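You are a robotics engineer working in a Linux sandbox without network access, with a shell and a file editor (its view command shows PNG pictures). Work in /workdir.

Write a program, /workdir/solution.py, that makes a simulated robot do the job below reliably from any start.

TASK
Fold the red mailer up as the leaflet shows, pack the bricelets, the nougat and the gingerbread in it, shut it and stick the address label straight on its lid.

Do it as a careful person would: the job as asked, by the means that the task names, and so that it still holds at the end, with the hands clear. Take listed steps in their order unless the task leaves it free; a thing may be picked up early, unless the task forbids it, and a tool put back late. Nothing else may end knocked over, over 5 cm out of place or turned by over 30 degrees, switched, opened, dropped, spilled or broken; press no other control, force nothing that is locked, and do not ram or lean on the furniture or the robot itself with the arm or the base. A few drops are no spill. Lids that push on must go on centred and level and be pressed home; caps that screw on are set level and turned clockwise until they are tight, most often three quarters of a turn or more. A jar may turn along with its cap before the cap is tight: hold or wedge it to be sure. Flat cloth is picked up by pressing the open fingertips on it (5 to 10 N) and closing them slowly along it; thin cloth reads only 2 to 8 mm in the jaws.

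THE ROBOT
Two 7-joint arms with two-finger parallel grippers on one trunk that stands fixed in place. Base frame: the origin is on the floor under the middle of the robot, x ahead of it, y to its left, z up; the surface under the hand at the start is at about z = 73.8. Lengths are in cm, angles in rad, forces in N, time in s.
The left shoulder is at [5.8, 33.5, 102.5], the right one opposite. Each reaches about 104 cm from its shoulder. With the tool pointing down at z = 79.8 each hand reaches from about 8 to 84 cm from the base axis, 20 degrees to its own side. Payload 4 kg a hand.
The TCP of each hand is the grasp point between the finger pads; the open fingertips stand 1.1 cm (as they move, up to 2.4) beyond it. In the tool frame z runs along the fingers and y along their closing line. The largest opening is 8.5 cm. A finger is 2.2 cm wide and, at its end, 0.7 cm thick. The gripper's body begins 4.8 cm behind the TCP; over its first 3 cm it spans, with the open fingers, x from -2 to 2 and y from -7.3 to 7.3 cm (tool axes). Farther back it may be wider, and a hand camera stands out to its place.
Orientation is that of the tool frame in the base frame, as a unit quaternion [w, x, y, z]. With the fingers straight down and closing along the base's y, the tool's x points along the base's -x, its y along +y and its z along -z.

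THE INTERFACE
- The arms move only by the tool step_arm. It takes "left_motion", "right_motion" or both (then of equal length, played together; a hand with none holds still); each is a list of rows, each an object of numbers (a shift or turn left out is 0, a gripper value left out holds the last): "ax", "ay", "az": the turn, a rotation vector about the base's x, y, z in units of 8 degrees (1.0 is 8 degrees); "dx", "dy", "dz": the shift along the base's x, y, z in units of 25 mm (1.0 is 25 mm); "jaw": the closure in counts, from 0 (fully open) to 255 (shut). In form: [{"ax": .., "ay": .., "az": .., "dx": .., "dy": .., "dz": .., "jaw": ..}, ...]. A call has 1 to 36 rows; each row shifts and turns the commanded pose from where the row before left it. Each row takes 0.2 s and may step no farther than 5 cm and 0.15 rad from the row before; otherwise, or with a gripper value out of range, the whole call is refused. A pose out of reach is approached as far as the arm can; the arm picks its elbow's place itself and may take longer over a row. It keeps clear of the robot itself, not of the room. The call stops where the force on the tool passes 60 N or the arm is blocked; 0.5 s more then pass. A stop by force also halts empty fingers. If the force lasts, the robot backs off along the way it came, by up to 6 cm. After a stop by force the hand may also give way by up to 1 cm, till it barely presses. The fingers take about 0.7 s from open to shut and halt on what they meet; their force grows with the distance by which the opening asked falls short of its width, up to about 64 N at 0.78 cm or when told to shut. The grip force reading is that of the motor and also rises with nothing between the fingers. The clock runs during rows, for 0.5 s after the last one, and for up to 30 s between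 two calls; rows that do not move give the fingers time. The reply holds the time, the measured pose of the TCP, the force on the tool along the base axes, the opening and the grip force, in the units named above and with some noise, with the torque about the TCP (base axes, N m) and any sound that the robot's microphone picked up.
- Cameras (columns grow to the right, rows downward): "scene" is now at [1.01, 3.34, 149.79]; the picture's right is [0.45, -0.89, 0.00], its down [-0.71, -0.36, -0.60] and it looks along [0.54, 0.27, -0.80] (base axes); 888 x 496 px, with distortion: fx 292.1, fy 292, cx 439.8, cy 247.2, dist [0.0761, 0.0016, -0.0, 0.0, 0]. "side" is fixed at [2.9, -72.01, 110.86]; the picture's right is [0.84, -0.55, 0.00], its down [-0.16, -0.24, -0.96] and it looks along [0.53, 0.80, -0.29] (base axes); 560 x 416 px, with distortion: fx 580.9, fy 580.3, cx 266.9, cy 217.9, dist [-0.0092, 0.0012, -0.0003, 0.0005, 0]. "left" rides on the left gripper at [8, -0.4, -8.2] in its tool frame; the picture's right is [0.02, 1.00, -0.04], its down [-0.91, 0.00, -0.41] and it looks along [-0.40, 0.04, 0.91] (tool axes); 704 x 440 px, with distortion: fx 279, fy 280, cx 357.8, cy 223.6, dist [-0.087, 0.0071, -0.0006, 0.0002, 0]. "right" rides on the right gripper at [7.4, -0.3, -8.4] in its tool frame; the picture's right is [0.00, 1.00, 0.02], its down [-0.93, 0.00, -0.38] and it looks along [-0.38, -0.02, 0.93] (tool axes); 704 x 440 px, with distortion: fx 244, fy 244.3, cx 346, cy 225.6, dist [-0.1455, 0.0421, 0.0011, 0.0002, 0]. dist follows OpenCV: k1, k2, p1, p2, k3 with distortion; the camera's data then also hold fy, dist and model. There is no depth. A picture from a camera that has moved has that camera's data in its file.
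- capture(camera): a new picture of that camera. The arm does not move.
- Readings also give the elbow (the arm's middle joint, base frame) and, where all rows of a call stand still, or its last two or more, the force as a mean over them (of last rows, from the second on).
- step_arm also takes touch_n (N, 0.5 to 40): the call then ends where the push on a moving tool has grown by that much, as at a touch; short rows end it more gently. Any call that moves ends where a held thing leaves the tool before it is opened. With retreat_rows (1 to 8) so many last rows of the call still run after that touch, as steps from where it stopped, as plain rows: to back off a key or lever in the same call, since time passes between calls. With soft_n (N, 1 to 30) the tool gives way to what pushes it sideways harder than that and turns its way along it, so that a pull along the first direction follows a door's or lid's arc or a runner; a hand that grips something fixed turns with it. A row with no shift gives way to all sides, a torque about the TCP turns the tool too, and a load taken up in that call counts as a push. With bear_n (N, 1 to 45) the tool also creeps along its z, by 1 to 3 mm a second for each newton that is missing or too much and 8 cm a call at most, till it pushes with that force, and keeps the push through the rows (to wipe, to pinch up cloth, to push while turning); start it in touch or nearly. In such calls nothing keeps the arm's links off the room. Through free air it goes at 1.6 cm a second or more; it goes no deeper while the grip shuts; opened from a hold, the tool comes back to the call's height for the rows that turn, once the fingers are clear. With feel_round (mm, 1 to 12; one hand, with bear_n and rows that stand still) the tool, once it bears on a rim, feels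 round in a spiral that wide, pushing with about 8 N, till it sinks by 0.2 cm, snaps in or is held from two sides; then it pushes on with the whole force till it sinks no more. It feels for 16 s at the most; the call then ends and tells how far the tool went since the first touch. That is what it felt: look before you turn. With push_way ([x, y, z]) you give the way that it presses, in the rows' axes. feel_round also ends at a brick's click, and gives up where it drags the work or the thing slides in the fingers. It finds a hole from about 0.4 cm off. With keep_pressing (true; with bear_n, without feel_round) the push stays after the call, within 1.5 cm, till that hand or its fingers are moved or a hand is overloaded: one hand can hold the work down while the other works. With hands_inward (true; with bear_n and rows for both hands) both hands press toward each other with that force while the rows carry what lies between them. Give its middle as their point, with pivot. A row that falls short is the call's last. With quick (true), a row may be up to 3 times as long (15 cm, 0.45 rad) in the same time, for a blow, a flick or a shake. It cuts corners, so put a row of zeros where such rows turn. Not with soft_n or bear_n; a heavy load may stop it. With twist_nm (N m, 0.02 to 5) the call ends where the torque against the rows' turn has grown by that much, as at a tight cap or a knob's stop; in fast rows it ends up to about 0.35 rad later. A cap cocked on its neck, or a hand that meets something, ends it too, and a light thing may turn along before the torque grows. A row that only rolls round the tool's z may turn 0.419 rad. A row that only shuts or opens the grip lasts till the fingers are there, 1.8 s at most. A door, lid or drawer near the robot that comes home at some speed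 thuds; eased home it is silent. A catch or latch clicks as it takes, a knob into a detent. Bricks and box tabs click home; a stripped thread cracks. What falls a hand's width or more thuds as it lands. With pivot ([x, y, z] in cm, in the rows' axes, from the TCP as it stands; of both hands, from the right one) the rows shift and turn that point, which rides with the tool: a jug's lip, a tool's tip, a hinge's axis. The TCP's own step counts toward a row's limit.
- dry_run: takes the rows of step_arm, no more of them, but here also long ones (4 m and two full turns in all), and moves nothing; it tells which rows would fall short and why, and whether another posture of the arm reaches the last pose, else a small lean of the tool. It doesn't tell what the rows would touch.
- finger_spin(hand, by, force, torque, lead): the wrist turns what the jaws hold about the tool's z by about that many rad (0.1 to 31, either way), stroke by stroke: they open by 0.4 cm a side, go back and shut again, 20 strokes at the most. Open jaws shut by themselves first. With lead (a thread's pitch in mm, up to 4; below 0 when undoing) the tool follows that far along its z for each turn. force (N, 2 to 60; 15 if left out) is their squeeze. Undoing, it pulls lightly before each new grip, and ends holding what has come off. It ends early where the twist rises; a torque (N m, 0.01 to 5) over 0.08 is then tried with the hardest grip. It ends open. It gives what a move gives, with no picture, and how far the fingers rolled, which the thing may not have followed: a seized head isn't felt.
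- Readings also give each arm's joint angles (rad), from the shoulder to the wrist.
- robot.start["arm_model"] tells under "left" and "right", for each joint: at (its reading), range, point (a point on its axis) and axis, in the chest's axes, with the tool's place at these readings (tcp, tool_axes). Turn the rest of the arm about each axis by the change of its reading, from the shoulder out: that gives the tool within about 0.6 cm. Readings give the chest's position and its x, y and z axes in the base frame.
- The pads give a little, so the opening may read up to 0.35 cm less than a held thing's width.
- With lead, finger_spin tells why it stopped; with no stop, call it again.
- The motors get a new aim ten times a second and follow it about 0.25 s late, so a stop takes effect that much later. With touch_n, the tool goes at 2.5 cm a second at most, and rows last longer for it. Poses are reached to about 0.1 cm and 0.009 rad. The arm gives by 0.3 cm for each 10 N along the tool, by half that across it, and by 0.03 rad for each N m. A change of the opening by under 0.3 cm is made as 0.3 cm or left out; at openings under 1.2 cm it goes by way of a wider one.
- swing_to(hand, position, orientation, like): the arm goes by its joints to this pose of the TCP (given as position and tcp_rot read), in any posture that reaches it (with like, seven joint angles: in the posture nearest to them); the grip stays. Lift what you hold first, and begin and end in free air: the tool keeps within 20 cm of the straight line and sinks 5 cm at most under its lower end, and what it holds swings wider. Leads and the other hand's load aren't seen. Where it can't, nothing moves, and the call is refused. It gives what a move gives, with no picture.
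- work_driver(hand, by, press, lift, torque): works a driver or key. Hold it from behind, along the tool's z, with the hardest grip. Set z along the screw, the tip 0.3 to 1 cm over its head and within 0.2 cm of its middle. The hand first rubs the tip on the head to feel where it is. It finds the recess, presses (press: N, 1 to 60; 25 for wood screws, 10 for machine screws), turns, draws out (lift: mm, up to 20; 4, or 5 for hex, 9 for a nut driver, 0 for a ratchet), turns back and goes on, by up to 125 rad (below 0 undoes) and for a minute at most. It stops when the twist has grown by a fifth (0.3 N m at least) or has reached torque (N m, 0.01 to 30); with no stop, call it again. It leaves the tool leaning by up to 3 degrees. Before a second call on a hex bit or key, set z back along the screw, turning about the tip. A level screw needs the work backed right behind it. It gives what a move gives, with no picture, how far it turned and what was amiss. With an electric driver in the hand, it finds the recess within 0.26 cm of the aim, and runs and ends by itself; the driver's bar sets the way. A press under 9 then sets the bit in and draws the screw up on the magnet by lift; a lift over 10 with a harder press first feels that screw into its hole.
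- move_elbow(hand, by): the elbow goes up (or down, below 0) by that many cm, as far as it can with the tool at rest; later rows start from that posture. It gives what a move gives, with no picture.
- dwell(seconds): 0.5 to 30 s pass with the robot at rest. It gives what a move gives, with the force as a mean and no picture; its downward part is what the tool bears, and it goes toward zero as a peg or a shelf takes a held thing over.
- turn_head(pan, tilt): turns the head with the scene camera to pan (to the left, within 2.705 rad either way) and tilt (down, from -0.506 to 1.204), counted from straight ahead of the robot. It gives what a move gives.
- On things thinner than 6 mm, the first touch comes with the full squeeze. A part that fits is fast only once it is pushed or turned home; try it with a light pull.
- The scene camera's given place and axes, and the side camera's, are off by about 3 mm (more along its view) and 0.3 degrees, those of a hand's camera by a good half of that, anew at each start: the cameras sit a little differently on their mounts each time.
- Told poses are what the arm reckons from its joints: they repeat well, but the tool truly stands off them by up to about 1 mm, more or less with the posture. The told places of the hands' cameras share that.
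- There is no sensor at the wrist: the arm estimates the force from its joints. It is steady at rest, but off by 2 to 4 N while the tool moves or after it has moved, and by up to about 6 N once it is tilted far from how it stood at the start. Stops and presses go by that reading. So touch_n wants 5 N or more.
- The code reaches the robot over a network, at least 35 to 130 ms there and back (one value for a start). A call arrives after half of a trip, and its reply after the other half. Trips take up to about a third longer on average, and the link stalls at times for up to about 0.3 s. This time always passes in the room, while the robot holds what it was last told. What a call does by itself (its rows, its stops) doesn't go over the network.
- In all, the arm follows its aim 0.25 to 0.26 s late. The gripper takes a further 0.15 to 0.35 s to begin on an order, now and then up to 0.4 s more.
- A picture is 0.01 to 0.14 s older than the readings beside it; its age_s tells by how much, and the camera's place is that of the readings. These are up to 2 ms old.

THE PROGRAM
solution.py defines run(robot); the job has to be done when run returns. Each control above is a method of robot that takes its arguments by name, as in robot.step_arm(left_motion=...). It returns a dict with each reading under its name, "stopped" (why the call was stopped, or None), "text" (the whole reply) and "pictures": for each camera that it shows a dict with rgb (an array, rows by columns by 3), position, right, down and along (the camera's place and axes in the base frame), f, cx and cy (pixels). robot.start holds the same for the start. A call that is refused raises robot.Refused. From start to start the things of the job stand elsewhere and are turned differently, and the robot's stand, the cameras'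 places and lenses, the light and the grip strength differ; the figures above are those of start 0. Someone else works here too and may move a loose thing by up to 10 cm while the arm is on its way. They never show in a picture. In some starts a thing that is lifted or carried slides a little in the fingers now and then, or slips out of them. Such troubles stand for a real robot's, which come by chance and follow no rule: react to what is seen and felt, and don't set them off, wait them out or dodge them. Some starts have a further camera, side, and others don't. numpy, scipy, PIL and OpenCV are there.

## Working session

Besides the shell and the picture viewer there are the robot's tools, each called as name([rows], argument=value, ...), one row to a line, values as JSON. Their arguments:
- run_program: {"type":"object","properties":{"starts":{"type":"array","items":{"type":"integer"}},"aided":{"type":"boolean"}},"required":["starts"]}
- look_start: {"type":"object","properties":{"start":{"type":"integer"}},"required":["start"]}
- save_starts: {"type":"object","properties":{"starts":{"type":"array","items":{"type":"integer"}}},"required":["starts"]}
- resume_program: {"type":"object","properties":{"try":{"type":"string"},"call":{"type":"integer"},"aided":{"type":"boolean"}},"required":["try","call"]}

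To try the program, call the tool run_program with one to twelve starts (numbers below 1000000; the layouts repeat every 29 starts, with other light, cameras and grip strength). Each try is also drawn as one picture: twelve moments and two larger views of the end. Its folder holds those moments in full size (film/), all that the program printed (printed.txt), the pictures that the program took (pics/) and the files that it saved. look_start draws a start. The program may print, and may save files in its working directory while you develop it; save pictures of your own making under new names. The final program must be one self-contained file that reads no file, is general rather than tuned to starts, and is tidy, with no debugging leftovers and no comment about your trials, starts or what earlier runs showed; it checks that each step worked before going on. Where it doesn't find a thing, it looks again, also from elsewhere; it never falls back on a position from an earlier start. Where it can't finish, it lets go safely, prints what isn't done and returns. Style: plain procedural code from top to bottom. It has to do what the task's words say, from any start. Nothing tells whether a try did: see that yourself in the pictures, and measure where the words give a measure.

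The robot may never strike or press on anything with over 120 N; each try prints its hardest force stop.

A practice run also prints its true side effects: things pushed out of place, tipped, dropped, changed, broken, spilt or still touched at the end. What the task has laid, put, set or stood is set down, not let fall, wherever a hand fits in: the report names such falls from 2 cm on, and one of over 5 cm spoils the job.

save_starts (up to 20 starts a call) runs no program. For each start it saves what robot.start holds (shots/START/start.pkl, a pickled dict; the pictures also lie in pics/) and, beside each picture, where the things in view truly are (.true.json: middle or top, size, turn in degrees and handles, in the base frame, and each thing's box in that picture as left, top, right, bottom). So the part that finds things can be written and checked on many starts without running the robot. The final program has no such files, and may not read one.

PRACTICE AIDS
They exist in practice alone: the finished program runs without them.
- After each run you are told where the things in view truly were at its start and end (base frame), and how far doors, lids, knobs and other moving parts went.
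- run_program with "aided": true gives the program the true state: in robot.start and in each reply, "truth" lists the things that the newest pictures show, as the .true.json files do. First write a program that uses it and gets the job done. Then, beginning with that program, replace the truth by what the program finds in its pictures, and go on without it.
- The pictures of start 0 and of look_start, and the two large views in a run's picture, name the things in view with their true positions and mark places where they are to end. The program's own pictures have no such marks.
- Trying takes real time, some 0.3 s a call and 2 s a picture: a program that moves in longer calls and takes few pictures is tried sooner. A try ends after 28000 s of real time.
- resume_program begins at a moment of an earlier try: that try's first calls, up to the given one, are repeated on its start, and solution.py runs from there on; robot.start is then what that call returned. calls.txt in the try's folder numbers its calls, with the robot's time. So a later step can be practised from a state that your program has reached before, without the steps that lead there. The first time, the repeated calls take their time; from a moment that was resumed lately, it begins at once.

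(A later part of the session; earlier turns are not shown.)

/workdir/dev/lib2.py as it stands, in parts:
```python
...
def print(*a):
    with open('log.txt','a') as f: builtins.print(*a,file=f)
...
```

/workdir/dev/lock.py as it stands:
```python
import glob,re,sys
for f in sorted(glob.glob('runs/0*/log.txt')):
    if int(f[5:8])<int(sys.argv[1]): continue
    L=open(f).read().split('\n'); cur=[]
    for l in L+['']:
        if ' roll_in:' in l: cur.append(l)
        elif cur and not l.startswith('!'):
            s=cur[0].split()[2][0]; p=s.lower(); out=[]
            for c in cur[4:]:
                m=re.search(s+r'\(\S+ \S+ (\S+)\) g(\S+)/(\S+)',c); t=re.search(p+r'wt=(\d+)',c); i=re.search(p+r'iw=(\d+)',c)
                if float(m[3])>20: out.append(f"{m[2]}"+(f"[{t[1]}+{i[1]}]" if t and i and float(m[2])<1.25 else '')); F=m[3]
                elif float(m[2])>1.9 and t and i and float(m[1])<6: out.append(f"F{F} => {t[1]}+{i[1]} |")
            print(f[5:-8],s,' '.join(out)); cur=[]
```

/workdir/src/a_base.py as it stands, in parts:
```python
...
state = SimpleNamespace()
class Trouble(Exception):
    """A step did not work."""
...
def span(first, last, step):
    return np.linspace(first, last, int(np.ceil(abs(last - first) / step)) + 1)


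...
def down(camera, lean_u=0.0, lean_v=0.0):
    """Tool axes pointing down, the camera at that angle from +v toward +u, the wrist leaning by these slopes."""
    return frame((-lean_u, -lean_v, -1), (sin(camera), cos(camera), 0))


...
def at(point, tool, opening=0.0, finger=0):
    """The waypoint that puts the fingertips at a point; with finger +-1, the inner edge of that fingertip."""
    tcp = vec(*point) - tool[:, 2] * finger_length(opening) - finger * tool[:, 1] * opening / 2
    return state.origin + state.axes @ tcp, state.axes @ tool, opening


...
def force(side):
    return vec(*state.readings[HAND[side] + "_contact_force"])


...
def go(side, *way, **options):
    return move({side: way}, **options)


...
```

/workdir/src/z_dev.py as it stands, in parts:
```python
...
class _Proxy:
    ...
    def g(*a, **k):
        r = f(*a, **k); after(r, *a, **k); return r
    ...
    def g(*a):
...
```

run_program(starts=[31,32,34,35,36,37,39,40], aided=true)

```text
start 31: the program ran to its end; ended at 794 s after 406 calls; force stops 0; side effects: none; picture: runs/054_start31/film.png
truly, at the start (base frame, cm): red mailer middle [49.1, -9.3, 75.0], turned -109.0 degrees; bricelets middle [42.6, -31.4, 76.0], turned 1.0 degrees; red mailer inside top [49.5, -9.4, 75.1], turned -109.0 degrees; nougat middle [59.8, -35.7, 75.7], turned 103.0 degrees; gingerbread middle [70.1, -37.6, 75.7], turned -128.0 degrees; address label middle [47.0, 33.5, 82.4], turned -98.0 degrees; red mailer left front ear middle [44.1, 4.8, 75.0], turned to -0.0 degrees (shut 90.0, open 0.0); red mailer right inner wall middle [42.4, -28.8, 75.0], turned to -0.1 degrees (shut 90.0, open 0.0); red mailer left outer wall middle [53.3, 2.9, 75.0], turned to 0.0 degrees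 (shut 90.0, open 0.0); red mailer left wall top middle [54.5, 6.6, 75.0], turned to -0.0 degrees (shut 90.0, open 0.0); red mailer left inner wall middle [55.7, 10.1, 75.0], turned to -0.0 degrees (shut 90.0, open 0.0); red mailer right wall top middle [43.7, -25.2, 75.0], turned to -0.1 degrees (shut 90.0, open 0.0); red mailer front wall middle [40.2, -6.3, 75.0], turned to 0.0 degrees (shut 90.0, open 0.0); red mailer right outer wall middle [44.9, -21.6, 75.0], turned to 0.1 degrees (shut 90.0, open 0.0); red mailer right back ear middle [54.1, -23.4, 75.0], turned to 0.0 degrees (shut 90.0, open 0.0); red mailer left back ear middle [61.7, -1.2, 75.0], turned to -0.0 degrees (shut 90.0, open 0.0)
truly, at the end (base frame, cm): red mailer middle [53.1, -3.8, 75.0], turned -93.0 degrees; bricelets middle [53.7, -3.8, 76.0], turned 87.0 degrees; red mailer inside top [53.5, -3.8, 75.1], turned -93.0 degrees; nougat middle [53.0, -3.7, 77.6], turned -93.0 degrees; gingerbread middle [53.1, -3.8, 79.2], turned -93.0 degrees; address label middle [53.2, -5.8, 82.1], turned -93.0 degrees; label feeder middle [50.7, 33.0, 78.7], turned -98.0 degrees; red mailer right wall top middle [52.7, -12.9, 82.2], turned to 81.6 degrees (shut 90.0, open 0.0); red mailer right outer wall middle [52.6, -13.2, 78.6], turned to 89.7 degrees (shut 90.0, open 0.0); red mailer right front ear middle [49.0, -12.7, 78.7], turned to 89.9 degrees (shut 90.0, open 0.0); red mailer right lid wing middle [52.7, -11.9, 79.3], turned to 98.2 degrees (shut 90.0, open 0.0); red mailer right inner wall middle [52.7, -12.7, 78.7], turned to 97.8 degrees (shut 90.0, open 0.0); red mailer right back ear middle [55.8, -13.1, 78.4], turned to 89.5 degrees (shut 90.0, open 0.0); red mailer left wall top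 middle [53.6, 5.3, 82.3], turned to 79.3 degrees (shut 90.0, open 0.0); red mailer lid middle [53.1, -3.8, 82.0], turned to 91.2 degrees (shut 90.0, open 0.0); red mailer left front ear middle [49.9, 5.5, 78.7], turned to 89.6 degrees (shut 90.0, open 0.0)
truly, parts that move: red mailer left front ear turns from 90 (shut) to 0 (open) degrees: -0 at the start, -0 to 147.1 on the way, 89.6 at the end; red mailer right inner wall turns from 90 (shut) to 0 (open) degrees: -0.1 at the start, -0.1 to 107.3 on the way, 97.8 at the end; red mailer left outer wall turns from 90 (shut) to 0 (open) degrees: 0 at the start, -4 to 90.2 on the way, 89.7 at the end; red mailer left wall top turns from 90 (shut) to 0 (open) degrees: -0 at the start, -0 to 95.4 on the way, 79.3 at the end; red mailer left inner wall turns from 90 (shut) to 0 (open) degrees: -0 at the start, -0 to 105.2 on the way, 100 at the end; red mailer right wall top turns from 90 (shut) to 0 (open) degrees: -0.1 at the start, -0.2 to 103.4 on the way, 81.6 at the end; red mailer front wall turns from 90 (shut) to 0 (open) degrees: 0 at the start, -37.3 to 128.4 on the way, 83.5 at the end; red mailer right outer wall turns from 90 (shut) to 0 (open) degrees: 0.1 at the start, -0.6 to 90.3 on the way, 89.7 at the end
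The mailer is folded, packed, shut and labelled.

start 32: the program ran to its end; ended at 827 s after 430 calls; force stops 0; side effects: none; picture: runs/054_start32/film.png
truly, at the start (base frame, cm): red mailer middle [43.4, 5.6, 73.9], turned -76.0 degrees; bricelets middle [36.8, -24.5, 74.7], turned 85.0 degrees; red mailer inside top [43.8, 5.7, 74.0], turned -76.0 degrees; nougat middle [53.7, -27.1, 74.6], turned -121.0 degrees; gingerbread middle [62.3, -18.1, 74.7], turned -58.0 degrees; address label middle [49.5, 44.2, 81.4], turned -80.0 degrees; red mailer right inner wall middle [48.4, -14.3, 73.9], turned to 0.0 degrees (shut 90.0, open 0.0); red mailer right wall top middle [47.5, -10.7, 73.9], turned to 0.0 degrees (shut 90.0, open 0.0); red mailer left back ear middle [49.5, 19.2, 73.9], turned to 0.0 degrees (shut 90.0, open 0.0); red mailer right outer wall middle [46.6, -6.9, 73.9], turned to -0.0 degrees (shut 90.0, open 0.0); red mailer left lid wing middle [58.9, 21.1, 73.9], turned to 0.0 degrees (shut 90.0, open 0.0); red mailer left outer wall middle [40.2, 18.2, 73.9], turned to -0.0 degrees (shut 90.0, open 0.0); red mailer left wall top middle [39.3, 21.9, 73.9], turned to 0.0 degrees (shut 90.0, open 0.0); red mailer left inner wall middle [38.3, 25.5, 73.9], turned to 0.0 degrees (shut 90.0, open 0.0); red mailer right front ear middle [37.2, -8.0, 73.9], turned to -0.0 degrees (shut 90.0, open 0.0); red mailer back wall middle [52.6, 7.9, 73.9], turned to -0.0 degrees (shut 90.0, open 0.0)
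truly, at the end (base frame, cm): red mailer middle [52.5, 6.0, 73.9], turned -90.0 degrees; bricelets middle [53.1, 6.0, 74.9], turned 89.0 degrees; red mailer inside top [52.9, 6.0, 74.0], turned -90.0 degrees; nougat middle [52.4, 6.0, 76.5], turned -91.0 degrees; gingerbread middle [52.4, 6.0, 78.0], turned 89.0 degrees; address label middle [52.8, 4.2, 81.1], turned -90.0 degrees; red mailer left wall top middle [52.5, 15.1, 81.2], turned to 81.9 degrees (shut 90.0, open 0.0); red mailer left front ear middle [48.9, 15.1, 77.7], turned to 89.7 degrees (shut 90.0, open 0.0); red mailer left outer wall middle [52.5, 15.3, 77.6], turned to 89.7 degrees (shut 90.0, open 0.0); red mailer left lid wing middle [52.6, 14.1, 78.2], turned to 98.5 degrees (shut 90.0, open 0.0); red mailer left inner wall middle [52.5, 14.8, 77.7], turned to 97.5 degrees (shut 90.0, open 0.0); label feeder middle [53.1, 44.9, 77.6], turned -80.0 degrees; red mailer left back ear middle [55.7, 15.1, 77.3], turned to 89.5 degrees (shut 90.0, open 0.0); red mailer lid middle [52.5, 6.0, 80.9], turned to 91.1 degrees (shut 90.0, open 0.0); red mailer right wall top middle [52.4, -3.1, 81.2], turned to 81.4 degrees (shut 90.0, open 0.0); red mailer tuck flap middle [46.8, 6.0, 77.4], turned to 88.5 degrees (shut 90.0, open 0.0)
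truly, parts that move: red mailer right inner wall turns from 90 (shut) to 0 (open) degrees: 0 at the start, 0 to 107.5 on the way, 98 at the end; red mailer right wall top turns from 90 (shut) to 0 (open) degrees: 0 at the start, 0 to 100.5 on the way, 81.4 at the end; red mailer left back ear turns from 90 (shut) to 0 (open) degrees: 0 at the start, -47.2 to 153.2 on the way, 89.5 at the end; red mailer right outer wall turns from 90 (shut) to 0 (open) degrees: -0 at the start, -3.7 to 90 on the way, 89.7 at the end; red mailer left lid wing turns from 90 (shut) to 0 (open) degrees: 0 at the start, 0 to 170.3 on the way, 98.5 at the end; red mailer left outer wall turns from 90 (shut) to 0 (open) degrees: -0 at the start, -0.6 to 90.2 on the way, 89.7 at the end; red mailer left wall top turns from 90 (shut) to 0 (open) degrees: 0 at the start, -0.3 to 100.7 on the way, 81.9 at the end; red mailer left inner wall turns from 90 (shut) to 0 (open) degrees: 0 at the start, -0.1 to 99.3 on the way, 97.5 at the end
The mailer is folded, packed, shut and labelled.

start 34: the program ran to its end; ended at 776 s after 391 calls; force stops 0; side effects: none; picture: runs/054_start34/film.png
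truly, at the start (base frame, cm): red mailer middle [45.9, 5.8, 73.5], turned -64.0 degrees; bricelets middle [44.4, -33.2, 74.3], turned 59.0 degrees; red mailer inside top [46.3, 5.9, 73.6], turned -64.0 degrees; nougat middle [54.7, -27.4, 74.2], turned -74.0 degrees; gingerbread middle [63.7, -30.4, 74.2], turned -114.0 degrees; address label middle [51.4, 39.2, 81.0], turned -88.0 degrees; red mailer left back ear middle [49.0, 20.4, 73.5], turned to 0.0 degrees (shut 90.0, open 0.0); red mailer left lid wing middle [57.8, 24.2, 73.5], turned to 0.0 degrees (shut 90.0, open 0.0); red mailer left outer wall middle [40.1, 17.3, 73.5], turned to -0.0 degrees (shut 90.0, open 0.0); red mailer back wall middle [54.4, 10.0, 73.5], turned to -0.0 degrees (shut 90.0, open 0.0); red mailer left wall top middle [38.4, 20.8, 73.5], turned to 0.0 degrees (shut 90.0, open 0.0); red mailer lid middle [62.7, 14.1, 73.5], turned to 0.0 degrees (shut 90.0, open 0.0); red mailer left inner wall middle [36.8, 24.2, 73.5], turned to 0.0 degrees (shut 90.0, open 0.0); label feeder middle [55.1, 39.4, 77.2], turned -88.0 degrees; red mailer left front ear middle [32.4, 12.1, 73.5], turned to -0.0 degrees (shut 90.0, open 0.0); red mailer tuck flap middle [70.8, 18.1, 73.5], turned to -0.0 degrees (shut 90.0, open 0.0)
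truly, at the end (base frame, cm): red mailer middle [52.4, 3.0, 73.5], turned -93.0 degrees; bricelets middle [52.7, 3.1, 74.5], turned 86.0 degrees; red mailer inside top [52.8, 2.9, 73.6], turned -93.0 degrees; nougat middle [52.2, 3.1, 76.1], turned 87.0 degrees; gingerbread middle [52.2, 3.0, 77.6], turned -93.0 degrees; address label middle [52.9, 1.1, 80.7], turned -93.0 degrees; label feeder middle [55.2, 39.4, 77.2], turned -88.0 degrees; red mailer left wall top middle [52.9, 12.1, 80.8], turned to 82.5 degrees (shut 90.0, open 0.0); red mailer left front ear middle [49.3, 12.3, 77.3], turned to 89.7 degrees (shut 90.0, open 0.0); red mailer left outer wall middle [52.9, 12.3, 77.2], turned to 89.7 degrees (shut 90.0, open 0.0); red mailer left lid wing middle [52.9, 11.2, 77.8], turned to 96.3 degrees (shut 90.0, open 0.0); red mailer left inner wall middle [52.9, 11.8, 77.3], turned to 96.8 degrees (shut 90.0, open 0.0); red mailer left back ear middle [56.1, 11.9, 77.0], turned to 89.5 degrees (shut 90.0, open 0.0); red mailer right wall top middle [51.9, -6.1, 80.8], turned to 82.2 degrees (shut 90.0, open 0.0); red mailer lid middle [52.4, 3.0, 80.5], turned to 91.4 degrees (shut 90.0, open 0.0); red mailer right outer wall middle [51.9, -6.4, 77.2], turned to 89.7 degrees (shut 90.0, open 0.0)
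truly, parts that move: red mailer left back ear turns from 90 (shut) to 0 (open) degrees: 0 at the start, -16.8 to 147.3 on the way, 89.5 at the end; red mailer left lid wing turns from 90 (shut) to 0 (open) degrees: 0 at the start, 0 to 168.4 on the way, 96.3 at the end; red mailer left outer wall turns from 90 (shut) to 0 (open) degrees: -0 at the start, -0.7 to 89.9 on the way, 89.7 at the end; red mailer back wall turns from 90 (shut) to 0 (open) degrees: -0 at the start, -0 to 150.4 on the way, 90.7 at the end; red mailer left wall top turns from 90 (shut) to 0 (open) degrees: 0 at the start, -0.2 to 100.2 on the way, 82.5 at the end; red mailer lid turns from 90 (shut) to 0 (open) degrees: 0 at the start, -12.1 to 91.8 on the way, 91.4 at the end; red mailer left inner wall turns from 90 (shut) to 0 (open) degrees: 0 at the start, -0.2 to 99.8 on the way, 96.8 at the end; red mailer left front ear turns from 90 (shut) to 0 (open) degrees: -0 at the start, -0 to 144.5 on the way, 89.7 at the end
The mailer is folded, packed, shut and labelled.

start 35: the program ran to its end; ended at 698 s after 365 calls; force stops 0; side effects: none; picture: runs/054_start35/film.png
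truly, at the start (base frame, cm): red mailer middle [58.0, 1.2, 75.0], turned -93.0 degrees; bricelets middle [49.7, -32.3, 75.7], turned -101.0 degrees; red mailer inside top [58.4, 1.1, 75.1], turned -93.0 degrees; nougat middle [58.0, -36.7, 75.7], turned -109.0 degrees; gingerbread middle [73.8, -37.2, 75.7], turned 1.0 degrees; address label middle [67.7, 35.7, 82.4], turned -60.0 degrees; red mailer left front ear middle [49.3, 13.3, 75.0], turned to -0.0 degrees (shut 90.0, open 0.0); red mailer left outer wall middle [58.6, 14.1, 75.0], turned to -0.0 degrees (shut 90.0, open 0.0); red mailer left wall top middle [58.8, 17.9, 75.0], turned to 0.0 degrees (shut 90.0, open 0.0); red mailer left inner wall middle [58.9, 21.7, 75.0], turned to 0.0 degrees (shut 90.0, open 0.0); red mailer front wall middle [48.6, 1.6, 75.0], turned to 0.0 degrees (shut 90.0, open 0.0); red mailer left back ear middle [67.8, 12.4, 75.0], turned to 0.0 degrees (shut 90.0, open 0.0); red mailer right inner wall middle [57.1, -19.4, 75.0], turned to 0.0 degrees (shut 90.0, open 0.0); red mailer right wall top middle [57.3, -15.6, 75.0], turned to 0.0 degrees (shut 90.0, open 0.0); red mailer back wall middle [67.5, 0.7, 75.0], turned to -0.0 degrees (shut 90.0, open 0.0); red mailer right front ear middle [48.2, -10.1, 75.0], turned to -0.0 degrees (shut 90.0, open 0.0)
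truly, at the end (base frame, cm): red mailer middle [54.7, 1.3, 75.0], turned -92.0 degrees; bricelets middle [55.3, 1.2, 75.9], turned -92.0 degrees; red mailer inside top [55.1, 1.3, 75.1], turned -92.0 degrees; nougat middle [54.9, 1.2, 77.6], turned -92.0 degrees; gingerbread middle [54.9, 1.2, 79.2], turned 87.0 degrees; address label middle [55.3, -1.0, 82.1], turned -91.0 degrees; red mailer left wall top middle [55.0, 10.4, 82.2], turned to 81.9 degrees (shut 90.0, open 0.0); red mailer right wall top middle [54.4, -7.8, 82.2], turned to 82.4 degrees (shut 90.0, open 0.0); red mailer left front ear middle [51.4, 10.5, 78.7], turned to 89.5 degrees (shut 90.0, open 0.0); red mailer left outer wall middle [55.0, 10.6, 78.6], turned to 89.7 degrees (shut 90.0, open 0.0); red mailer left lid wing middle [55.1, 9.4, 79.3], turned to 98.1 degrees (shut 90.0, open 0.0); red mailer left inner wall middle [55.0, 10.1, 78.7], turned to 97.5 degrees (shut 90.0, open 0.0); red mailer left back ear middle [58.2, 10.3, 78.4], turned to 89.5 degrees (shut 90.0, open 0.0); red mailer right front ear middle [50.8, -7.7, 78.7], turned to 89.6 degrees (shut 90.0, open 0.0); red mailer right outer wall middle [54.4, -8.0, 78.6], turned to 89.7 degrees (shut 90.0, open 0.0); red mailer right lid wing middle [54.6, -6.9, 79.3], turned to 96.3 degrees (shut 90.0, open 0.0)
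truly, parts that move: red mailer left front ear turns from 90 (shut) to 0 (open) degrees: -0 at the start, -0 to 145.1 on the way, 89.5 at the end; red mailer left outer wall turns from 90 (shut) to 0 (open) degrees: -0 at the start, -0.4 to 90.3 on the way, 89.7 at the end; red mailer left wall top turns from 90 (shut) to 0 (open) degrees: 0 at the start, -0.2 to 102.6 on the way, 81.9 at the end; red mailer left inner wall turns from 90 (shut) to 0 (open) degrees: 0 at the start, -0.1 to 106.4 on the way, 97.5 at the end; red mailer front wall turns from 90 (shut) to 0 (open) degrees: 0 at the start, -34.7 to 126.8 on the way, 83.6 at the end; red mailer left back ear turns from 90 (shut) to 0 (open) degrees: 0 at the start, -7.4 to 149.5 on the way, 89.5 at the end; red mailer right inner wall turns from 90 (shut) to 0 (open) degrees: 0 at the start, 0 to 107.4 on the way, 97 at the end; red mailer right wall top turns from 90 (shut) to 0 (open) degrees: 0 at the start, -0.2 to 103.5 on the way, 82.4 at the end
The mailer is folded, packed, shut and labelled.

start 36: the program ran to its end; ended at 812 s after 419 calls; force stops 0; side effects: gp ginger broken; picture: runs/054_start36/film.png
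truly, at the start (base frame, cm): red mailer middle [53.3, 5.5, 73.1], turned -114.0 degrees; bricelets middle [50.4, -33.8, 73.9], turned 142.0 degrees; red mailer inside top [53.7, 5.4, 73.2], turned -114.0 degrees; nougat middle [60.8, -28.5, 73.8], turned -87.0 degrees; gingerbread middle [70.1, -24.7, 73.8], turned -76.0 degrees; address label middle [61.4, 40.5, 80.5], turned -92.0 degrees; red mailer left front ear middle [49.6, 20.0, 73.1], turned to -0.0 degrees (shut 90.0, open 0.0); red mailer left outer wall middle [58.6, 17.4, 73.1], turned to -0.0 degrees (shut 90.0, open 0.0); red mailer left wall top middle [60.1, 20.9, 73.1], turned to 0.0 degrees (shut 90.0, open 0.0); red mailer front wall middle [44.7, 9.4, 73.1], turned to 0.0 degrees (shut 90.0, open 0.0); red mailer left inner wall middle [61.7, 24.3, 73.1], turned to 0.0 degrees (shut 90.0, open 0.0); red mailer left back ear middle [66.5, 12.4, 73.1], turned to 0.0 degrees (shut 90.0, open 0.0); red mailer back wall middle [61.9, 1.7, 73.1], turned to -0.0 degrees (shut 90.0, open 0.0); red mailer right inner wall middle [44.9, -13.2, 73.1], turned to 0.0 degrees (shut 90.0, open 0.0); label feeder middle [65.2, 40.3, 76.8], turned -92.0 degrees; red mailer right wall top middle [46.5, -9.8, 73.1], turned to 0.0 degrees (shut 90.0, open 0.0)
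truly, at the end (base frame, cm): red mailer middle [52.5, 3.5, 73.1], turned -90.0 degrees; bricelets middle [52.8, 3.5, 74.1], turned -90.0 degrees; red mailer inside top [52.9, 3.5, 73.2], turned -90.0 degrees; nougat middle [52.3, 3.6, 75.7], turned 90.0 degrees; gingerbread middle [52.3, 3.6, 77.2], turned 91.0 degrees; address label middle [53.2, 1.4, 80.3], turned -89.0 degrees; red mailer left wall top middle [52.4, 12.6, 80.3], turned to 83.5 degrees (shut 90.0, open 0.0); red mailer left outer wall middle [52.4, 12.8, 76.7], turned to 89.7 degrees (shut 90.0, open 0.0); red mailer left front ear middle [48.8, 12.6, 76.8], turned to 89.5 degrees (shut 90.0, open 0.0); red mailer left lid wing middle [52.5, 11.6, 77.4], turned to 97.6 degrees (shut 90.0, open 0.0); red mailer left inner wall middle [52.4, 12.3, 76.8], turned to 95.9 degrees (shut 90.0, open 0.0); label feeder middle [65.0, 40.2, 76.8], turned -91.0 degrees; red mailer left back ear middle [55.6, 12.6, 76.5], turned to 89.5 degrees (shut 90.0, open 0.0); red mailer right wall top middle [52.6, -5.7, 80.3], turned to 85.9 degrees (shut 90.0, open 0.0); red mailer lid middle [52.5, 3.5, 80.1], turned to 91.1 degrees (shut 90.0, open 0.0); red mailer right outer wall middle [52.6, -5.9, 76.7], turned to 89.6 degrees (shut 90.0, open 0.0)
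truly, parts that move: red mailer left front ear turns from 90 (shut) to 0 (open) degrees: -0 at the start, -0 to 142.9 on the way, 89.5 at the end; red mailer left outer wall turns from 90 (shut) to 0 (open) degrees: -0 at the start, -0.6 to 90.3 on the way, 89.7 at the end; red mailer left wall top turns from 90 (shut) to 0 (open) degrees: 0 at the start, -0.2 to 103.5 on the way, 83.5 at the end; red mailer front wall turns from 90 (shut) to 0 (open) degrees: 0 at the start, -36.4 to 126.8 on the way, 83.8 at the end; red mailer left inner wall turns from 90 (shut) to 0 (open) degrees: 0 at the start, -0.2 to 106.4 on the way, 95.9 at the end; red mailer left back ear turns from 90 (shut) to 0 (open) degrees: 0 at the start, -21.8 to 151.8 on the way, 89.5 at the end; red mailer back wall turns from 90 (shut) to 0 (open) degrees: -0 at the start, -0.5 to 152.2 on the way, 90.9 at the end; red mailer right inner wall turns from 90 (shut) to 0 (open) degrees: 0 at the start, 0 to 96.1 on the way, 93.5 at the end
The mailer is folded, packed, shut and labelled.

start 37: the program ran to its end; ended at 364 s after 186 calls; force stops 0; side effects: none; picture: runs/054_start37/film.png
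truly, at the start (base frame, cm): red mailer middle [42.6, -8.3, 75.1], turned -80.0 degrees; bricelets middle [38.1, -42.1, 75.8], turned -103.0 degrees; red mailer inside top [43.0, -8.2, 75.2], turned -80.0 degrees; nougat middle [46.1, -43.3, 75.7], turned -84.0 degrees; gingerbread middle [58.6, -38.0, 75.8], turned -58.0 degrees; address label middle [40.2, 30.3, 82.5], turned -58.0 degrees; red mailer left back ear middle [49.7, 4.9, 75.1], turned to 0.0 degrees (shut 90.0, open 0.0); red mailer left lid wing middle [59.2, 6.1, 75.1], turned to 0.0 degrees (shut 90.0, open 0.0); red mailer right inner wall middle [46.2, -28.5, 75.1], turned to 0.0 degrees (shut 90.0, open 0.0); red mailer back wall middle [51.9, -6.6, 75.1], turned to -0.0 degrees (shut 90.0, open 0.0); red mailer lid middle [61.1, -5.0, 75.1], turned to 0.0 degrees (shut 90.0, open 0.0); red mailer left outer wall middle [40.3, 4.5, 75.1], turned to -0.0 degrees (shut 90.0, open 0.0); red mailer left wall top middle [39.6, 8.2, 75.1], turned to 0.0 degrees (shut 90.0, open 0.0); red mailer left inner wall middle [39.0, 12.0, 75.1], turned to 0.0 degrees (shut 90.0, open 0.0); red mailer right wall top middle [45.5, -24.8, 75.1], turned to 0.0 degrees (shut 90.0, open 0.0); red mailer tuck flap middle [70.0, -3.4, 75.1], turned to -0.0 degrees (shut 90.0, open 0.0)
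truly, at the end (base frame, cm): red mailer middle [53.2, -5.1, 75.1], turned -90.0 degrees; bricelets middle [38.1, -42.1, 75.8], turned -103.0 degrees; red mailer inside top [53.6, -5.1, 75.2], turned -90.0 degrees; nougat middle [46.1, -43.3, 75.7], turned -84.0 degrees; gingerbread middle [58.6, -38.0, 75.8], turned -58.0 degrees; address label middle [40.2, 30.3, 82.5], turned -58.0 degrees; red mailer tuck flap middle [60.1, -5.1, 97.0], turned to -0.0 degrees (shut 90.0, open 0.0); red mailer left lid wing middle [59.7, 6.1, 88.1], turned to 0.5 degrees (shut 90.0, open 0.0); red mailer right wall top middle [53.3, -14.3, 82.3], turned to 73.1 degrees (shut 90.0, open 0.0); red mailer right lid wing middle [59.7, -16.4, 88.1], turned to 1.4 degrees (shut 90.0, open 0.0); red mailer lid middle [59.7, -5.1, 88.0], turned to 1.0 degrees (shut 90.0, open 0.0); red mailer right front ear middle [50.0, -14.3, 78.5], turned to 89.5 degrees (shut 90.0, open 0.0); red mailer right inner wall middle [53.3, -13.9, 78.9], turned to 104.4 degrees (shut 90.0, open 0.0); red mailer front wall middle [47.3, -5.2, 78.6], turned to 89.6 degrees (shut 90.0, open 0.0); red mailer right outer wall middle [53.3, -14.5, 78.7], turned to 89.7 degrees (shut 90.0, open 0.0); red mailer right back ear middle [56.7, -14.2, 78.6], turned to 89.5 degrees (shut 90.0, open 0.0)
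truly, parts that move: red mailer left back ear turns from 90 (shut) to 0 (open) degrees: 0 at the start, -48.1 to 153.8 on the way, 86.3 at the end; red mailer left lid wing turns from 90 (shut) to 0 (open) degrees: 0 at the start, 0 to 0.5 on the way, 0.5 at the end; red mailer right inner wall turns from 90 (shut) to 0 (open) degrees: 0 at the start, -0.2 to 109 on the way, 104.4 at the end; red mailer back wall turns from 90 (shut) to 0 (open) degrees: -0 at the start, -0 to 157.5 on the way, 86.6 at the end; red mailer lid turns from 90 (shut) to 0 (open) degrees: 0 at the start, -0.1 to 7.6 on the way, 1 at the end; red mailer left outer wall turns from 90 (shut) to 0 (open) degrees: -0 at the start, -2.5 to 17.6 on the way, 4.3 at the end; red mailer left wall top turns from 90 (shut) to 0 (open) degrees: 0 at the start, 0 to 38.7 on the way, 38.7 at the end; red mailer left inner wall turns from 90 (shut) to 0 (open) degrees: 0 at the start, -1 to 14.7 on the way, 4.1 at the end
Stopped: the side flap did not come up. Not done: build the second side, pack the bricelets, pack the nougat, pack the gingerbread, fold the wings, fold the tuck, shut the lid, take the label, stick the label on.

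start 39: the program ran to its end; ended at 760 s after 381 calls; force stops 0; side effects: none; picture: runs/054_start39/film.png
truly, at the start (base frame, cm): red mailer middle [56.7, 8.4, 74.5], turned -131.0 degrees; bricelets middle [54.4, -37.7, 75.2], turned 90.0 degrees; red mailer inside top [57.0, 8.1, 74.6], turned -131.0 degrees; nougat middle [63.3, -31.8, 75.2], turned -96.0 degrees; gingerbread middle [76.5, -34.7, 75.2], turned 111.0 degrees; address label middle [57.1, 36.8, 81.9], turned -88.0 degrees; red mailer right inner wall middle [43.2, -7.2, 74.5], turned to 0.0 degrees (shut 90.0, open 0.0); red mailer right back ear middle [56.0, -6.6, 74.5], turned to 0.0 degrees (shut 90.0, open 0.0); red mailer right lid wing middle [63.6, -12.5, 74.5], turned to 0.0 degrees (shut 90.0, open 0.0); red mailer right wall top middle [45.7, -4.3, 74.5], turned to 0.0 degrees (shut 90.0, open 0.0); red mailer right outer wall middle [48.2, -1.4, 74.5], turned to -0.0 degrees (shut 90.0, open 0.0); red mailer front wall middle [49.5, 14.5, 74.5], turned to 0.0 degrees (shut 90.0, open 0.0); red mailer right front ear middle [42.0, 5.6, 74.5], turned to -0.0 degrees (shut 90.0, open 0.0); red mailer lid middle [70.9, -3.9, 74.5], turned to 0.0 degrees (shut 90.0, open 0.0); red mailer back wall middle [63.8, 2.2, 74.5], turned to -0.0 degrees (shut 90.0, open 0.0); red mailer left front ear middle [57.3, 23.3, 74.5], turned to -0.0 degrees (shut 90.0, open 0.0)
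truly, at the end (base frame, cm): red mailer middle [53.8, 0.9, 74.5], turned -90.0 degrees; bricelets middle [54.5, 0.7, 75.4], turned 91.0 degrees; red mailer inside top [54.2, 0.9, 74.6], turned -90.0 degrees; nougat middle [53.9, 0.6, 77.1], turned -90.0 degrees; gingerbread middle [53.8, 0.8, 78.7], turned -89.0 degrees; address label middle [54.3, -1.0, 81.6], turned -89.0 degrees; label feeder middle [60.9, 36.9, 78.1], turned -88.0 degrees; red mailer left wall top middle [53.9, 10.0, 81.7], turned to 82.5 degrees (shut 90.0, open 0.0); red mailer right wall top middle [53.8, -8.2, 81.7], turned to 82.6 degrees (shut 90.0, open 0.0); red mailer left front ear middle [50.2, 10.0, 78.2], turned to 89.6 degrees (shut 90.0, open 0.0); red mailer left outer wall middle [53.9, 10.2, 78.1], turned to 89.7 degrees (shut 90.0, open 0.0); red mailer left lid wing middle [53.9, 9.1, 78.8], turned to 96.9 degrees (shut 90.0, open 0.0); red mailer left inner wall middle [53.9, 9.7, 78.2], turned to 96.8 degrees (shut 90.0, open 0.0); red mailer left back ear middle [57.1, 10.0, 77.9], turned to 89.5 degrees (shut 90.0, open 0.0); red mailer right front ear middle [50.2, -8.2, 78.2], turned to 89.6 degrees (shut 90.0, open 0.0); red mailer right outer wall middle [53.8, -8.5, 78.1], turned to 89.7 degrees (shut 90.0, open 0.0)
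truly, parts that move: red mailer right inner wall turns from 90 (shut) to 0 (open) degrees: 0 at the start, -0.1 to 106.7 on the way, 96.8 at the end; red mailer right back ear turns from 90 (shut) to 0 (open) degrees: 0 at the start, -41.9 to 151.6 on the way, 89.5 at the end; red mailer right lid wing turns from 90 (shut) to 0 (open) degrees: 0 at the start, 0 to 170.5 on the way, 98.3 at the end; red mailer right wall top turns from 90 (shut) to 0 (open) degrees: 0 at the start, -0.3 to 102.3 on the way, 82.6 at the end; red mailer right outer wall turns from 90 (shut) to 0 (open) degrees: -0 at the start, -4 to 90.3 on the way, 89.7 at the end; red mailer front wall turns from 90 (shut) to 0 (open) degrees: 0 at the start, -34.8 to 128.3 on the way, 83.6 at the end; red mailer right front ear turns from 90 (shut) to 0 (open) degrees: -0 at the start, -0 to 143.1 on the way, 89.6 at the end; red mailer lid turns from 90 (shut) to 0 (open) degrees: 0 at the start, -12.9 to 91.6 on the way, 91.6 at the end
The mailer is folded, packed, shut and labelled.

start 40: the program ran to its end; ended at 726 s after 383 calls; force stops 0; side effects: none; picture: runs/054_start40/film.png
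truly, at the start (base frame, cm): red mailer middle [40.8, 0.8, 73.3], turned -42.0 degrees; bricelets middle [37.3, -37.5, 74.1], turned -167.0 degrees; red mailer inside top [41.1, 1.1, 73.4], turned -42.0 degrees; nougat middle [47.5, -32.9, 74.0], turned -87.0 degrees; gingerbread middle [58.5, -29.9, 74.0], turned 169.0 degrees; address label middle [38.3, 37.5, 80.7], turned -69.0 degrees; red mailer back wall middle [47.2, 7.8, 73.3], turned to -0.0 degrees (shut 90.0, open 0.0); red mailer right back ear middle [55.8, -0.2, 73.3], turned to 0.0 degrees (shut 90.0, open 0.0); red mailer lid middle [53.5, 14.7, 73.3], turned to 0.0 degrees (shut 90.0, open 0.0); red mailer left back ear middle [38.4, 15.6, 73.3], turned to 0.0 degrees (shut 90.0, open 0.0); red mailer right outer wall middle [50.4, -7.9, 73.3], turned to -0.0 degrees (shut 90.0, open 0.0); red mailer left outer wall middle [31.3, 9.5, 73.3], turned to -0.0 degrees (shut 90.0, open 0.0); red mailer front wall middle [34.5, -6.2, 73.3], turned to 0.0 degrees (shut 90.0, open 0.0); red mailer right lid wing middle [61.8, 7.2, 73.3], turned to 0.0 degrees (shut 90.0, open 0.0); red mailer left lid wing middle [45.2, 22.3, 73.3], turned to 0.0 degrees (shut 90.0, open 0.0); red mailer right wall top middle [53.3, -10.5, 73.3], turned to 0.0 degrees (shut 90.0, open 0.0)
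truly, at the end (base frame, cm): red mailer middle [53.2, 0.5, 73.3], turned -91.0 degrees; bricelets middle [53.6, 0.5, 74.3], turned -91.0 degrees; red mailer inside top [53.6, 0.5, 73.4], turned -91.0 degrees; nougat middle [53.1, 0.7, 75.9], turned 89.0 degrees; gingerbread middle [53.1, 0.6, 77.3], turned -91.0 degrees; address label middle [53.8, -1.5, 80.5], turned -91.0 degrees; label feeder middle [41.8, 38.9, 77.0], turned -69.0 degrees; red mailer left wall top middle [53.3, 9.7, 80.5], turned to 83.0 degrees (shut 90.0, open 0.0); red mailer right wall top middle [53.0, -8.6, 80.5], turned to 82.6 degrees (shut 90.0, open 0.0); red mailer left front ear middle [49.6, 9.7, 77.0], turned to 89.7 degrees (shut 90.0, open 0.0); red mailer left outer wall middle [53.3, 9.9, 76.9], turned to 89.7 degrees (shut 90.0, open 0.0); red mailer left lid wing middle [53.3, 8.7, 77.6], turned to 97.3 degrees (shut 90.0, open 0.0); red mailer left inner wall middle [53.3, 9.4, 77.0], turned to 96.4 degrees (shut 90.0, open 0.0); red mailer right front ear middle [49.4, -8.5, 77.0], turned to 89.6 degrees (shut 90.0, open 0.0); red mailer right outer wall middle [53.0, -8.8, 76.9], turned to 89.7 degrees (shut 90.0, open 0.0); red mailer left back ear middle [56.4, 9.6, 76.7], turned to 89.5 degrees (shut 90.0, open 0.0)
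truly, parts that move: red mailer back wall turns from 90 (shut) to 0 (open) degrees: -0 at the start, -0 to 159.4 on the way, 91.1 at the end; red mailer right back ear turns from 90 (shut) to 0 (open) degrees: 0 at the start, -49.3 to 152.4 on the way, 89.5 at the end; red mailer lid turns from 90 (shut) to 0 (open) degrees: 0 at the start, -12.1 to 91.1 on the way, 91 at the end; red mailer left back ear turns from 90 (shut) to 0 (open) degrees: 0 at the start, -49.3 to 151.2 on the way, 89.5 at the end; red mailer right outer wall turns from 90 (shut) to 0 (open) degrees: -0 at the start, -0.5 to 90.3 on the way, 89.7 at the end; red mailer left outer wall turns from 90 (shut) to 0 (open) degrees: -0 at the start, -4.2 to 90.3 on the way, 89.7 at the end; red mailer front wall turns from 90 (shut) to 0 (open) degrees: 0 at the start, -36.8 to 127.9 on the way, 83.6 at the end; red mailer right lid wing turns from 90 (shut) to 0 (open) degrees: 0 at the start, 0 to 169.8 on the way, 96.7 at the end
The mailer is folded, packed, shut and labelled.
```

```bash
cd /workdir; cat > dev/grips <<'EOF'
#!/usr/bin/env python3
import sys,re,glob
for f in sorted(glob.glob(f'/workdir/runs/{sys.argv[1]}_*/log.txt')):
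    print(f.split('start')[1][:-8],end=':'); last=None
    for l in open(f):
        if l[:4] in('=bri','=nou','=gin'):
            m=re.search(r'\[\S+ (\S+),',l); last=l[1]+(m[1] if m else '')
        elif ' squeeze:' in l:
            if last: print(' |',last,end=' '); last=None
            print(re.search(r'g(\S+/\S+)',l)[1].replace('/0.0','').replace('/0.1',''),end=' ')
        elif 'heard' in l and 'click' not in l: print('<'+l[6:].strip()+'>',end=' ')
        elif 'peel_label' in l and 0<float(re.search(r' g(\S+)/',l)[1])+.01<0.5: print('L'+re.search(r' g(\S+/\S+)',l)[1],end=' ')
    print()
EOF
chmod +x dev/grips; dev/grips 054; python3 dev/lock.py 54; W=185 dev/lg 054 37 6 'raise_flap|=box|stand_back|!' | head -20
```

```text
31: | b5.2 5.45 5.05/5.6  | n3.9 4.12 3.53/6.9  | b5.2 5.41 5.05/6.0  | n3.9 4.09 3.60/1.7  | g6.0 6.11 5.78/8.2 L0.03/71.3 L0.03/71.7 
32: | b5.2 5.44 5.16/7.3  | g5.7 5.92 5.64/12.4  | b5.2 5.40 5.16/8.8  | n3.7 3.72 3.64/17.3  | g5.7 5.84 5.64/12.3 L0.32/0.0 L0.28/0.1 L0.04/35.8 L0.00/33.9 
34: | n3.9 4.03/0.2 3.83/15.1  | b5.2 5.39 5.16/11.6  | n3.9 4.09 3.83/13.2  | g5.5 5.68 5.48/15.2 L0.32/0.1 L0.23/0.1 L0.03/56.0 L0.03/56.3 
35: | b5.2 5.44 5.17/5.8  | n3.8 3.99/0.2 3.76/7.8  | g5.6 5.80 5.56/8.3 L0.32/0.1 L0.21/0.0 L0.04/28.4 L0.04/28.3 
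36: | g5.4 5.72 5.36/6.2  | b5.2 5.40 5.12/10.4  | n3.9 4.16 3.80/8.2  | g5.4 5.72 5.28/21.7 <heard: crack>  | g5.4 5.80 5.20 5.48 5.00 5.28 4.88/7.4 L0.28/0.1 L0.04/22.7 L0.04/22.8 
37:
39: | b5.2 5.45 5.05/7.4  | n3.9 4.12 3.73/7.4  | g5.6 5.80 5.45/8.9 L0.20/0.2 L0.25/0.5 L0.05/83.9 L0.05/84.7 
40: | n3.9 4.12 3.79/14.5  | b5.2 5.40 5.12/15.4  | n3.9 4.12 3.79/20.8  | g5.9 6.01 5.75/18.7 L0.28/0.1 L0.20/0.0 L0.04/84.7 L0.04/84.8 
054_start31 R 0.63[73+107] 0.63[73+107] F79.5 => 81+98 |
054_start31 L 0.73[75+105] 0.69[75+105] F79.9 => 78+101 |
054_start32 L 1.40 1.40 1.40 1.40 1.40 F43.5 => 92+77 | 1.32 1.28 1.28 1.24[84+87] 1.24[84+88] F43.9 => 84+86 | 1.16[79+94] 1.08[78+96] 1.04[78+97] 1.04[77+98] 1.00[76+99] F43.9 => 80+99 | 0.64[81+99] 0.64[81+99] F44.2 => 81+98 |
054_start32 R 1.52 1.48 1.48 1.44 1.44 F36.6 => 89+80 | 1.00[76+100] 0.64[73+108] F43.7 => 79+100 |
054_start34 L 0.64[81+100] 0.64[81+100] F63.5 => 81+98 |
054_start34 R 0.64[75+105] 0.64[75+105] F63.9 => 82+97 |
054_start35 L 0.63[74+106] 0.63[74+106] F24.1 => 80+99 |
054_start35 R 0.67[73+107] 0.67[73+107] F35.8 => 82+97 |
054_start36 L 1.32 1.28 1.28 1.24[86+85] 1.24[85+86] F57.0 => 88+81 | 0.64[74+106] 0.64[74+106] F67.1 => 82+98 |
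054_start36 R 1.16[82+89] 1.12[81+91] 1.08[80+93] 1.04[79+94] 1.04[78+96] F49.1 => 85+94 | 0.68[86+94] 0.64[86+94] F66.8 => 86+94 |
054_start37 R 1.47 1.43 1.43 1.43 1.43 F41.5 => 95+72 | 1.23[82+89] 0.99[75+99] 0.64[71+109] F56.7 => 73+106 |
054_start39 L 1.35 1.32 1.32 1.27 1.27 F92.5 => 82+89 | 0.65[74+106] 0.65[74+106] F92.4 => 80+99 |
054_start39 R 1.32 1.27 1.25 1.20[84+87] 1.20[84+88] F92.9 => 84+88 | 0.65[74+107] 0.65[74+106] F93.4 => 81+98 |
054_start40 R 0.64[74+106] 0.64[74+106] F92.4 => 82+98 |
054_start40 L F92.4 => 82+97 |
=box x=53.20 y=-5.26 yaw=-90.0 back=88.3 lid=-0.1 tuck=-1.3 front=83.1 fit=0.90 | (-0.2 0.2 0.2) 0 rbe=90 rfe=90 riw=106 row=90 rwt=73
=box x=53.06 y=-4.99 yaw=-90.6 back=87.7 lid=0.9 tuck=-2.5 fit=0.90 | (0.1 0.2 0.2) 1 bw=88 fw=90 rbe=90 rfe=90 riw=106 row=90 rwt=73
#147 stand_back_wall:1105 L(-24.0 2.0 13.0) g0.00/46.5 F(-1 0 -1) | (0.2 0.1 0.2) 1 bw=87 fw=90 rbe=90 rfe=90 riw=106 row=90 rwt=73
=box x=53.10 y=-5.09 yaw=-90.7 back=86.4 lid=0.8 tuck=-1.0 fit=0.93 | (0.1 0.1 0.2) 1 bw=87 fw=90 rbe=90 rfe=90 riw=105 row=90 rwt=73
#150 raise_flap:1131 L(-24.8 -1.5 12.4) g0.00/45.8 F(-1 1 0) R(6.4 -5.6 5.2) g0.20/51.0 F(-1 0 4) | (0.4 0.1 2.4) 1 t14 bw=87 fw=90 rbe=90 rfe=90 riw=105 row=90 rwt=73
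#151 raise_flap:1132 L(-24.7 -1.5 4.4) g0.00/45.7 F(-2 0 0) | (0.3 0.1 2.4) 1 t14 bw=87 fw=90 rbe=90 rfe=90 riw=105 row=90 rwt=73
#152 raise_flap:1133 L(-23.2 -1.5 4.4) g0.00/45.2 F(-2 1 0) | (0.3 0.2 2.4) 1 t14 bw=87 fw=90 rbe=90 rfe=90 riw=105 row=90 rwt=73
#153 raise_flap:1135 L(-21.1 -1.5 6.0) g0.00/45.9 F(-1 1 -1) R(5.2 -5.7 4.4) g0.20/50.8 F(-1 -2 3) | (0.0 0.1 0.2) 1 fw=89 lfe=80 liw=15 low=18 lwt=22 rbe=90 rfe=90 riw=105 row=90 rwt=7
#154 raise_flap:1137 L(-10.0 -1.5 11.6) g0.00/45.6 F(0 1 0) | (0.0 0.2 0.2) 1 fw=90 lbe=86 lfe=80 low=4 rbe=90 rfe=90 riw=105 row=90 rwt=73
#155 raise_flap:1138 R(5.3 -5.6 4.3) g0.20/50.5 F(-1 0 3) | (0.0 0.1 0.2) 1 fw=90 lbe=86 lfe=80 low=4 rbe=90 rfe=90 riw=105 row=90 rwt=73
=box x=53.05 y=-5.32 yaw=-90.2 outer-1=6.8 fit=0.83 | (-0.2 0.1 0.2) 0 fw=90 lbe=86 lfe=80 low=4 rbe=90 rfe=90 riw=105 row=90 rwt=73
#159 stand_back_wall:1105 L(-23.9 2.1 13.0) g0.00/45.3 F(-1 0 -1) | (-0.2 0.1 0.2) 0 bw=87 fw=90 rbe=90 rfe=90 riw=105 row=90 rwt=73
=box x=53.10 y=-5.06 yaw=-90.4 back=86.1 lid=1.5 tuck=-1.9 fit=0.82 | (0.0 0.1 0.2) 0 bw=87 fw=90 rbe=90 rfe=90 riw=105 row=90 rwt=73
#162 raise_flap:1131 L(-24.8 -1.5 12.4) g0.00/46.1 F(0 0 -1) R(6.4 -5.7 5.3) g0.20/50.8 F(-1 2 3) | (0.3 0.2 2.4) 0 t14 bw=87 fw=90 lwt=25 rbe=90 rfe=90 riw=105 row=90 rwt=73
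#163 raise_flap:1132 L(-24.7 -1.5 4.3) g0.00/45.4 F(-1 -1 0) | (0.3 0.2 2.4) 0 t14 bw=87 fw=90 low=4 lwt=25 rbe=90 rfe=90 riw=105 row=90 rwt=73
#164 raise_flap:1133 L(-23.3 -1.5 4.4) g0.00/45.4 F(0 0 -2) | (0.3 0.2 2.4) 0 t14 bw=87 fw=90 low=4 lwt=25 rbe=90 rfe=90 riw=105 row=90 rwt=73
#165 raise_flap:1135 L(-21.0 -1.5 6.1) g0.00/45.4 F(-1 2 -1) R(5.3 -5.7 4.4) g0.20/51.0 F(-1 1 4) | (0.0 0.2 0.2) 0 fw=90 lfe=80 liw=4 low=14 lwt=39 rbe=90 rfe=90 riw=105 row=90 rwt=73
#166 raise_flap:1137 L(-10.0 -1.5 11.6) g0.00/44.9 F(0 0 -1) | (0.1 0.2 0.2) 0 fw=90 lbe=86 lfe=80 low=4 rbe=90 rfe=90 riw=105 row=90 rwt=73
#167 raise_flap:1138 R(5.3 -5.6 4.4) g0.20/49.9 F(-1 0 5) | (0.1 0.2 0.2) 0 fw=90 lbe=86 lfe=80 low=4 rbe=90 rfe=90 riw=105 row=90 rwt=73
=box x=53.06 y=-5.35 yaw=-90.5 outer-1=6.7 fit=0.80 | (-0.2 0.2 0.2) 1 fw=90 lbe=86 lfe=80 low=4 rbe=90 rfe=90 riw=105 row=90 rwt=73
```

```bash
cd /workdir && grep -B1 -r "heard" runs/*/log.txt runs/*/printed.txt 2>/dev/null | grep -B1 click | cut -c1-230 | head -40; W=180 dev/lg 054 37 5 'roll_in' | tail -4;  W=230 dev/lg 050 2 14 | sed -n '14,16p;26p'
```

```text
runs/050_start2/log.txt-#403 lay_label:1418 R(2.0 0.9 0.0) g4.40/0.6 F(0 -2 9) | (-6.1 -1.8 -7.2) 7 t0 bw=85 llw=96 lwt=83 lid=97 rbe=90 rfe=90 riw=91 rlw=89 row=90 rwt=88
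runs/050_start2/log.txt:!TEXT heard: click, click
#123 roll_in:1166 L(-4.8 -5.6 4.5) g0.20/50.6 F(-1 0 0) R(9.0 -1.5 3.5) g0.99/57.0 F(1 1 0) | (0.2 0.2 0.2) 0 bw=88 fw=90 rbe=90 rfe=90 riw=99 row=90 rwt=75
#124 roll_in:1166 L(-5.0 -5.6 4.4) g0.20/51.0 F(-3 0 1) R(9.1 -1.5 3.5) g0.64/56.7 F(1 3 -1) | (0.0 0.2 0.2) 0 bw=88 fw=90 rbe=90 rfe=90 riw=109 row=90 rwt=71
#125 roll_in:1169 R(9.1 -1.5 3.5) g2.99/0.1 F(-1 1 -1) | (0.2 0.2 0.2) 0 bw=88 fw=90 rbe=90 rfe=90 riw=106 row=90 rwt=73
#126 roll_in:1172 R(22.1 -5.1 14.0) g4.00/0.0 F(-1 0 -1) | (0.1 0.2 0.2) 0 bw=88 fw=90 lbe=-23 rfe=90
!TEXT heard: click, click
#404 lay_label:1418 R(4.0 0.9 -0.0) g4.40/1.8 F(2 -3 10) | (-6.1 -1.8 -7.2) 7 liw=97 llw=96 lwt=83 lid=96 rbe=90 rfe=91 riw=91 rlw=89 row=90 rwt=88
#405 lay_label:1418 R(-0.0 1.1 -0.1) g7.20/2.2 F(0 -2 8) | (-6.1 -1.8 -7.2) 7 bw=86 lwt=83 lid=96 rbe=90 rfe=90 riw=91 rlw=89 row=90 rwt=88 tf=83
#415 lay_label:1419 R(-2.0 4.0 15.0) g8.51/0.1 F(-2 0 0) | (-6.1 -1.8 -7.2) 7 fw=86 lbe=90 lfe=90 liw=97 llw=96 low=90 lwt=83 lid=95 rwt=89 tf=84
```

```bash
cd /workdir; cat > src/x_exp.py <<'EOF'

def pack(name):
    for side in SIDES:
        go(side, at((side * 16, -3, 14), down(180)), at((side * 9.0, -1.5, 8.2), down(180)))
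        for z in span(7.5, 6.0, 0.15):
            go(side, at((side * 9.0, -1.5, z), down(180)), step=0.2)
            if "click" in state.readings["text"] or force(side)[2] > 42: break
        go(side, at((side * 9.0, -1.5, 10), down(180)), at((side * 24, -3, 14), down(180)))
    raise Trouble("exp")

EOF
dev/mk 054_start31 7 7
```

```text
resume 054_start31 call 224
```

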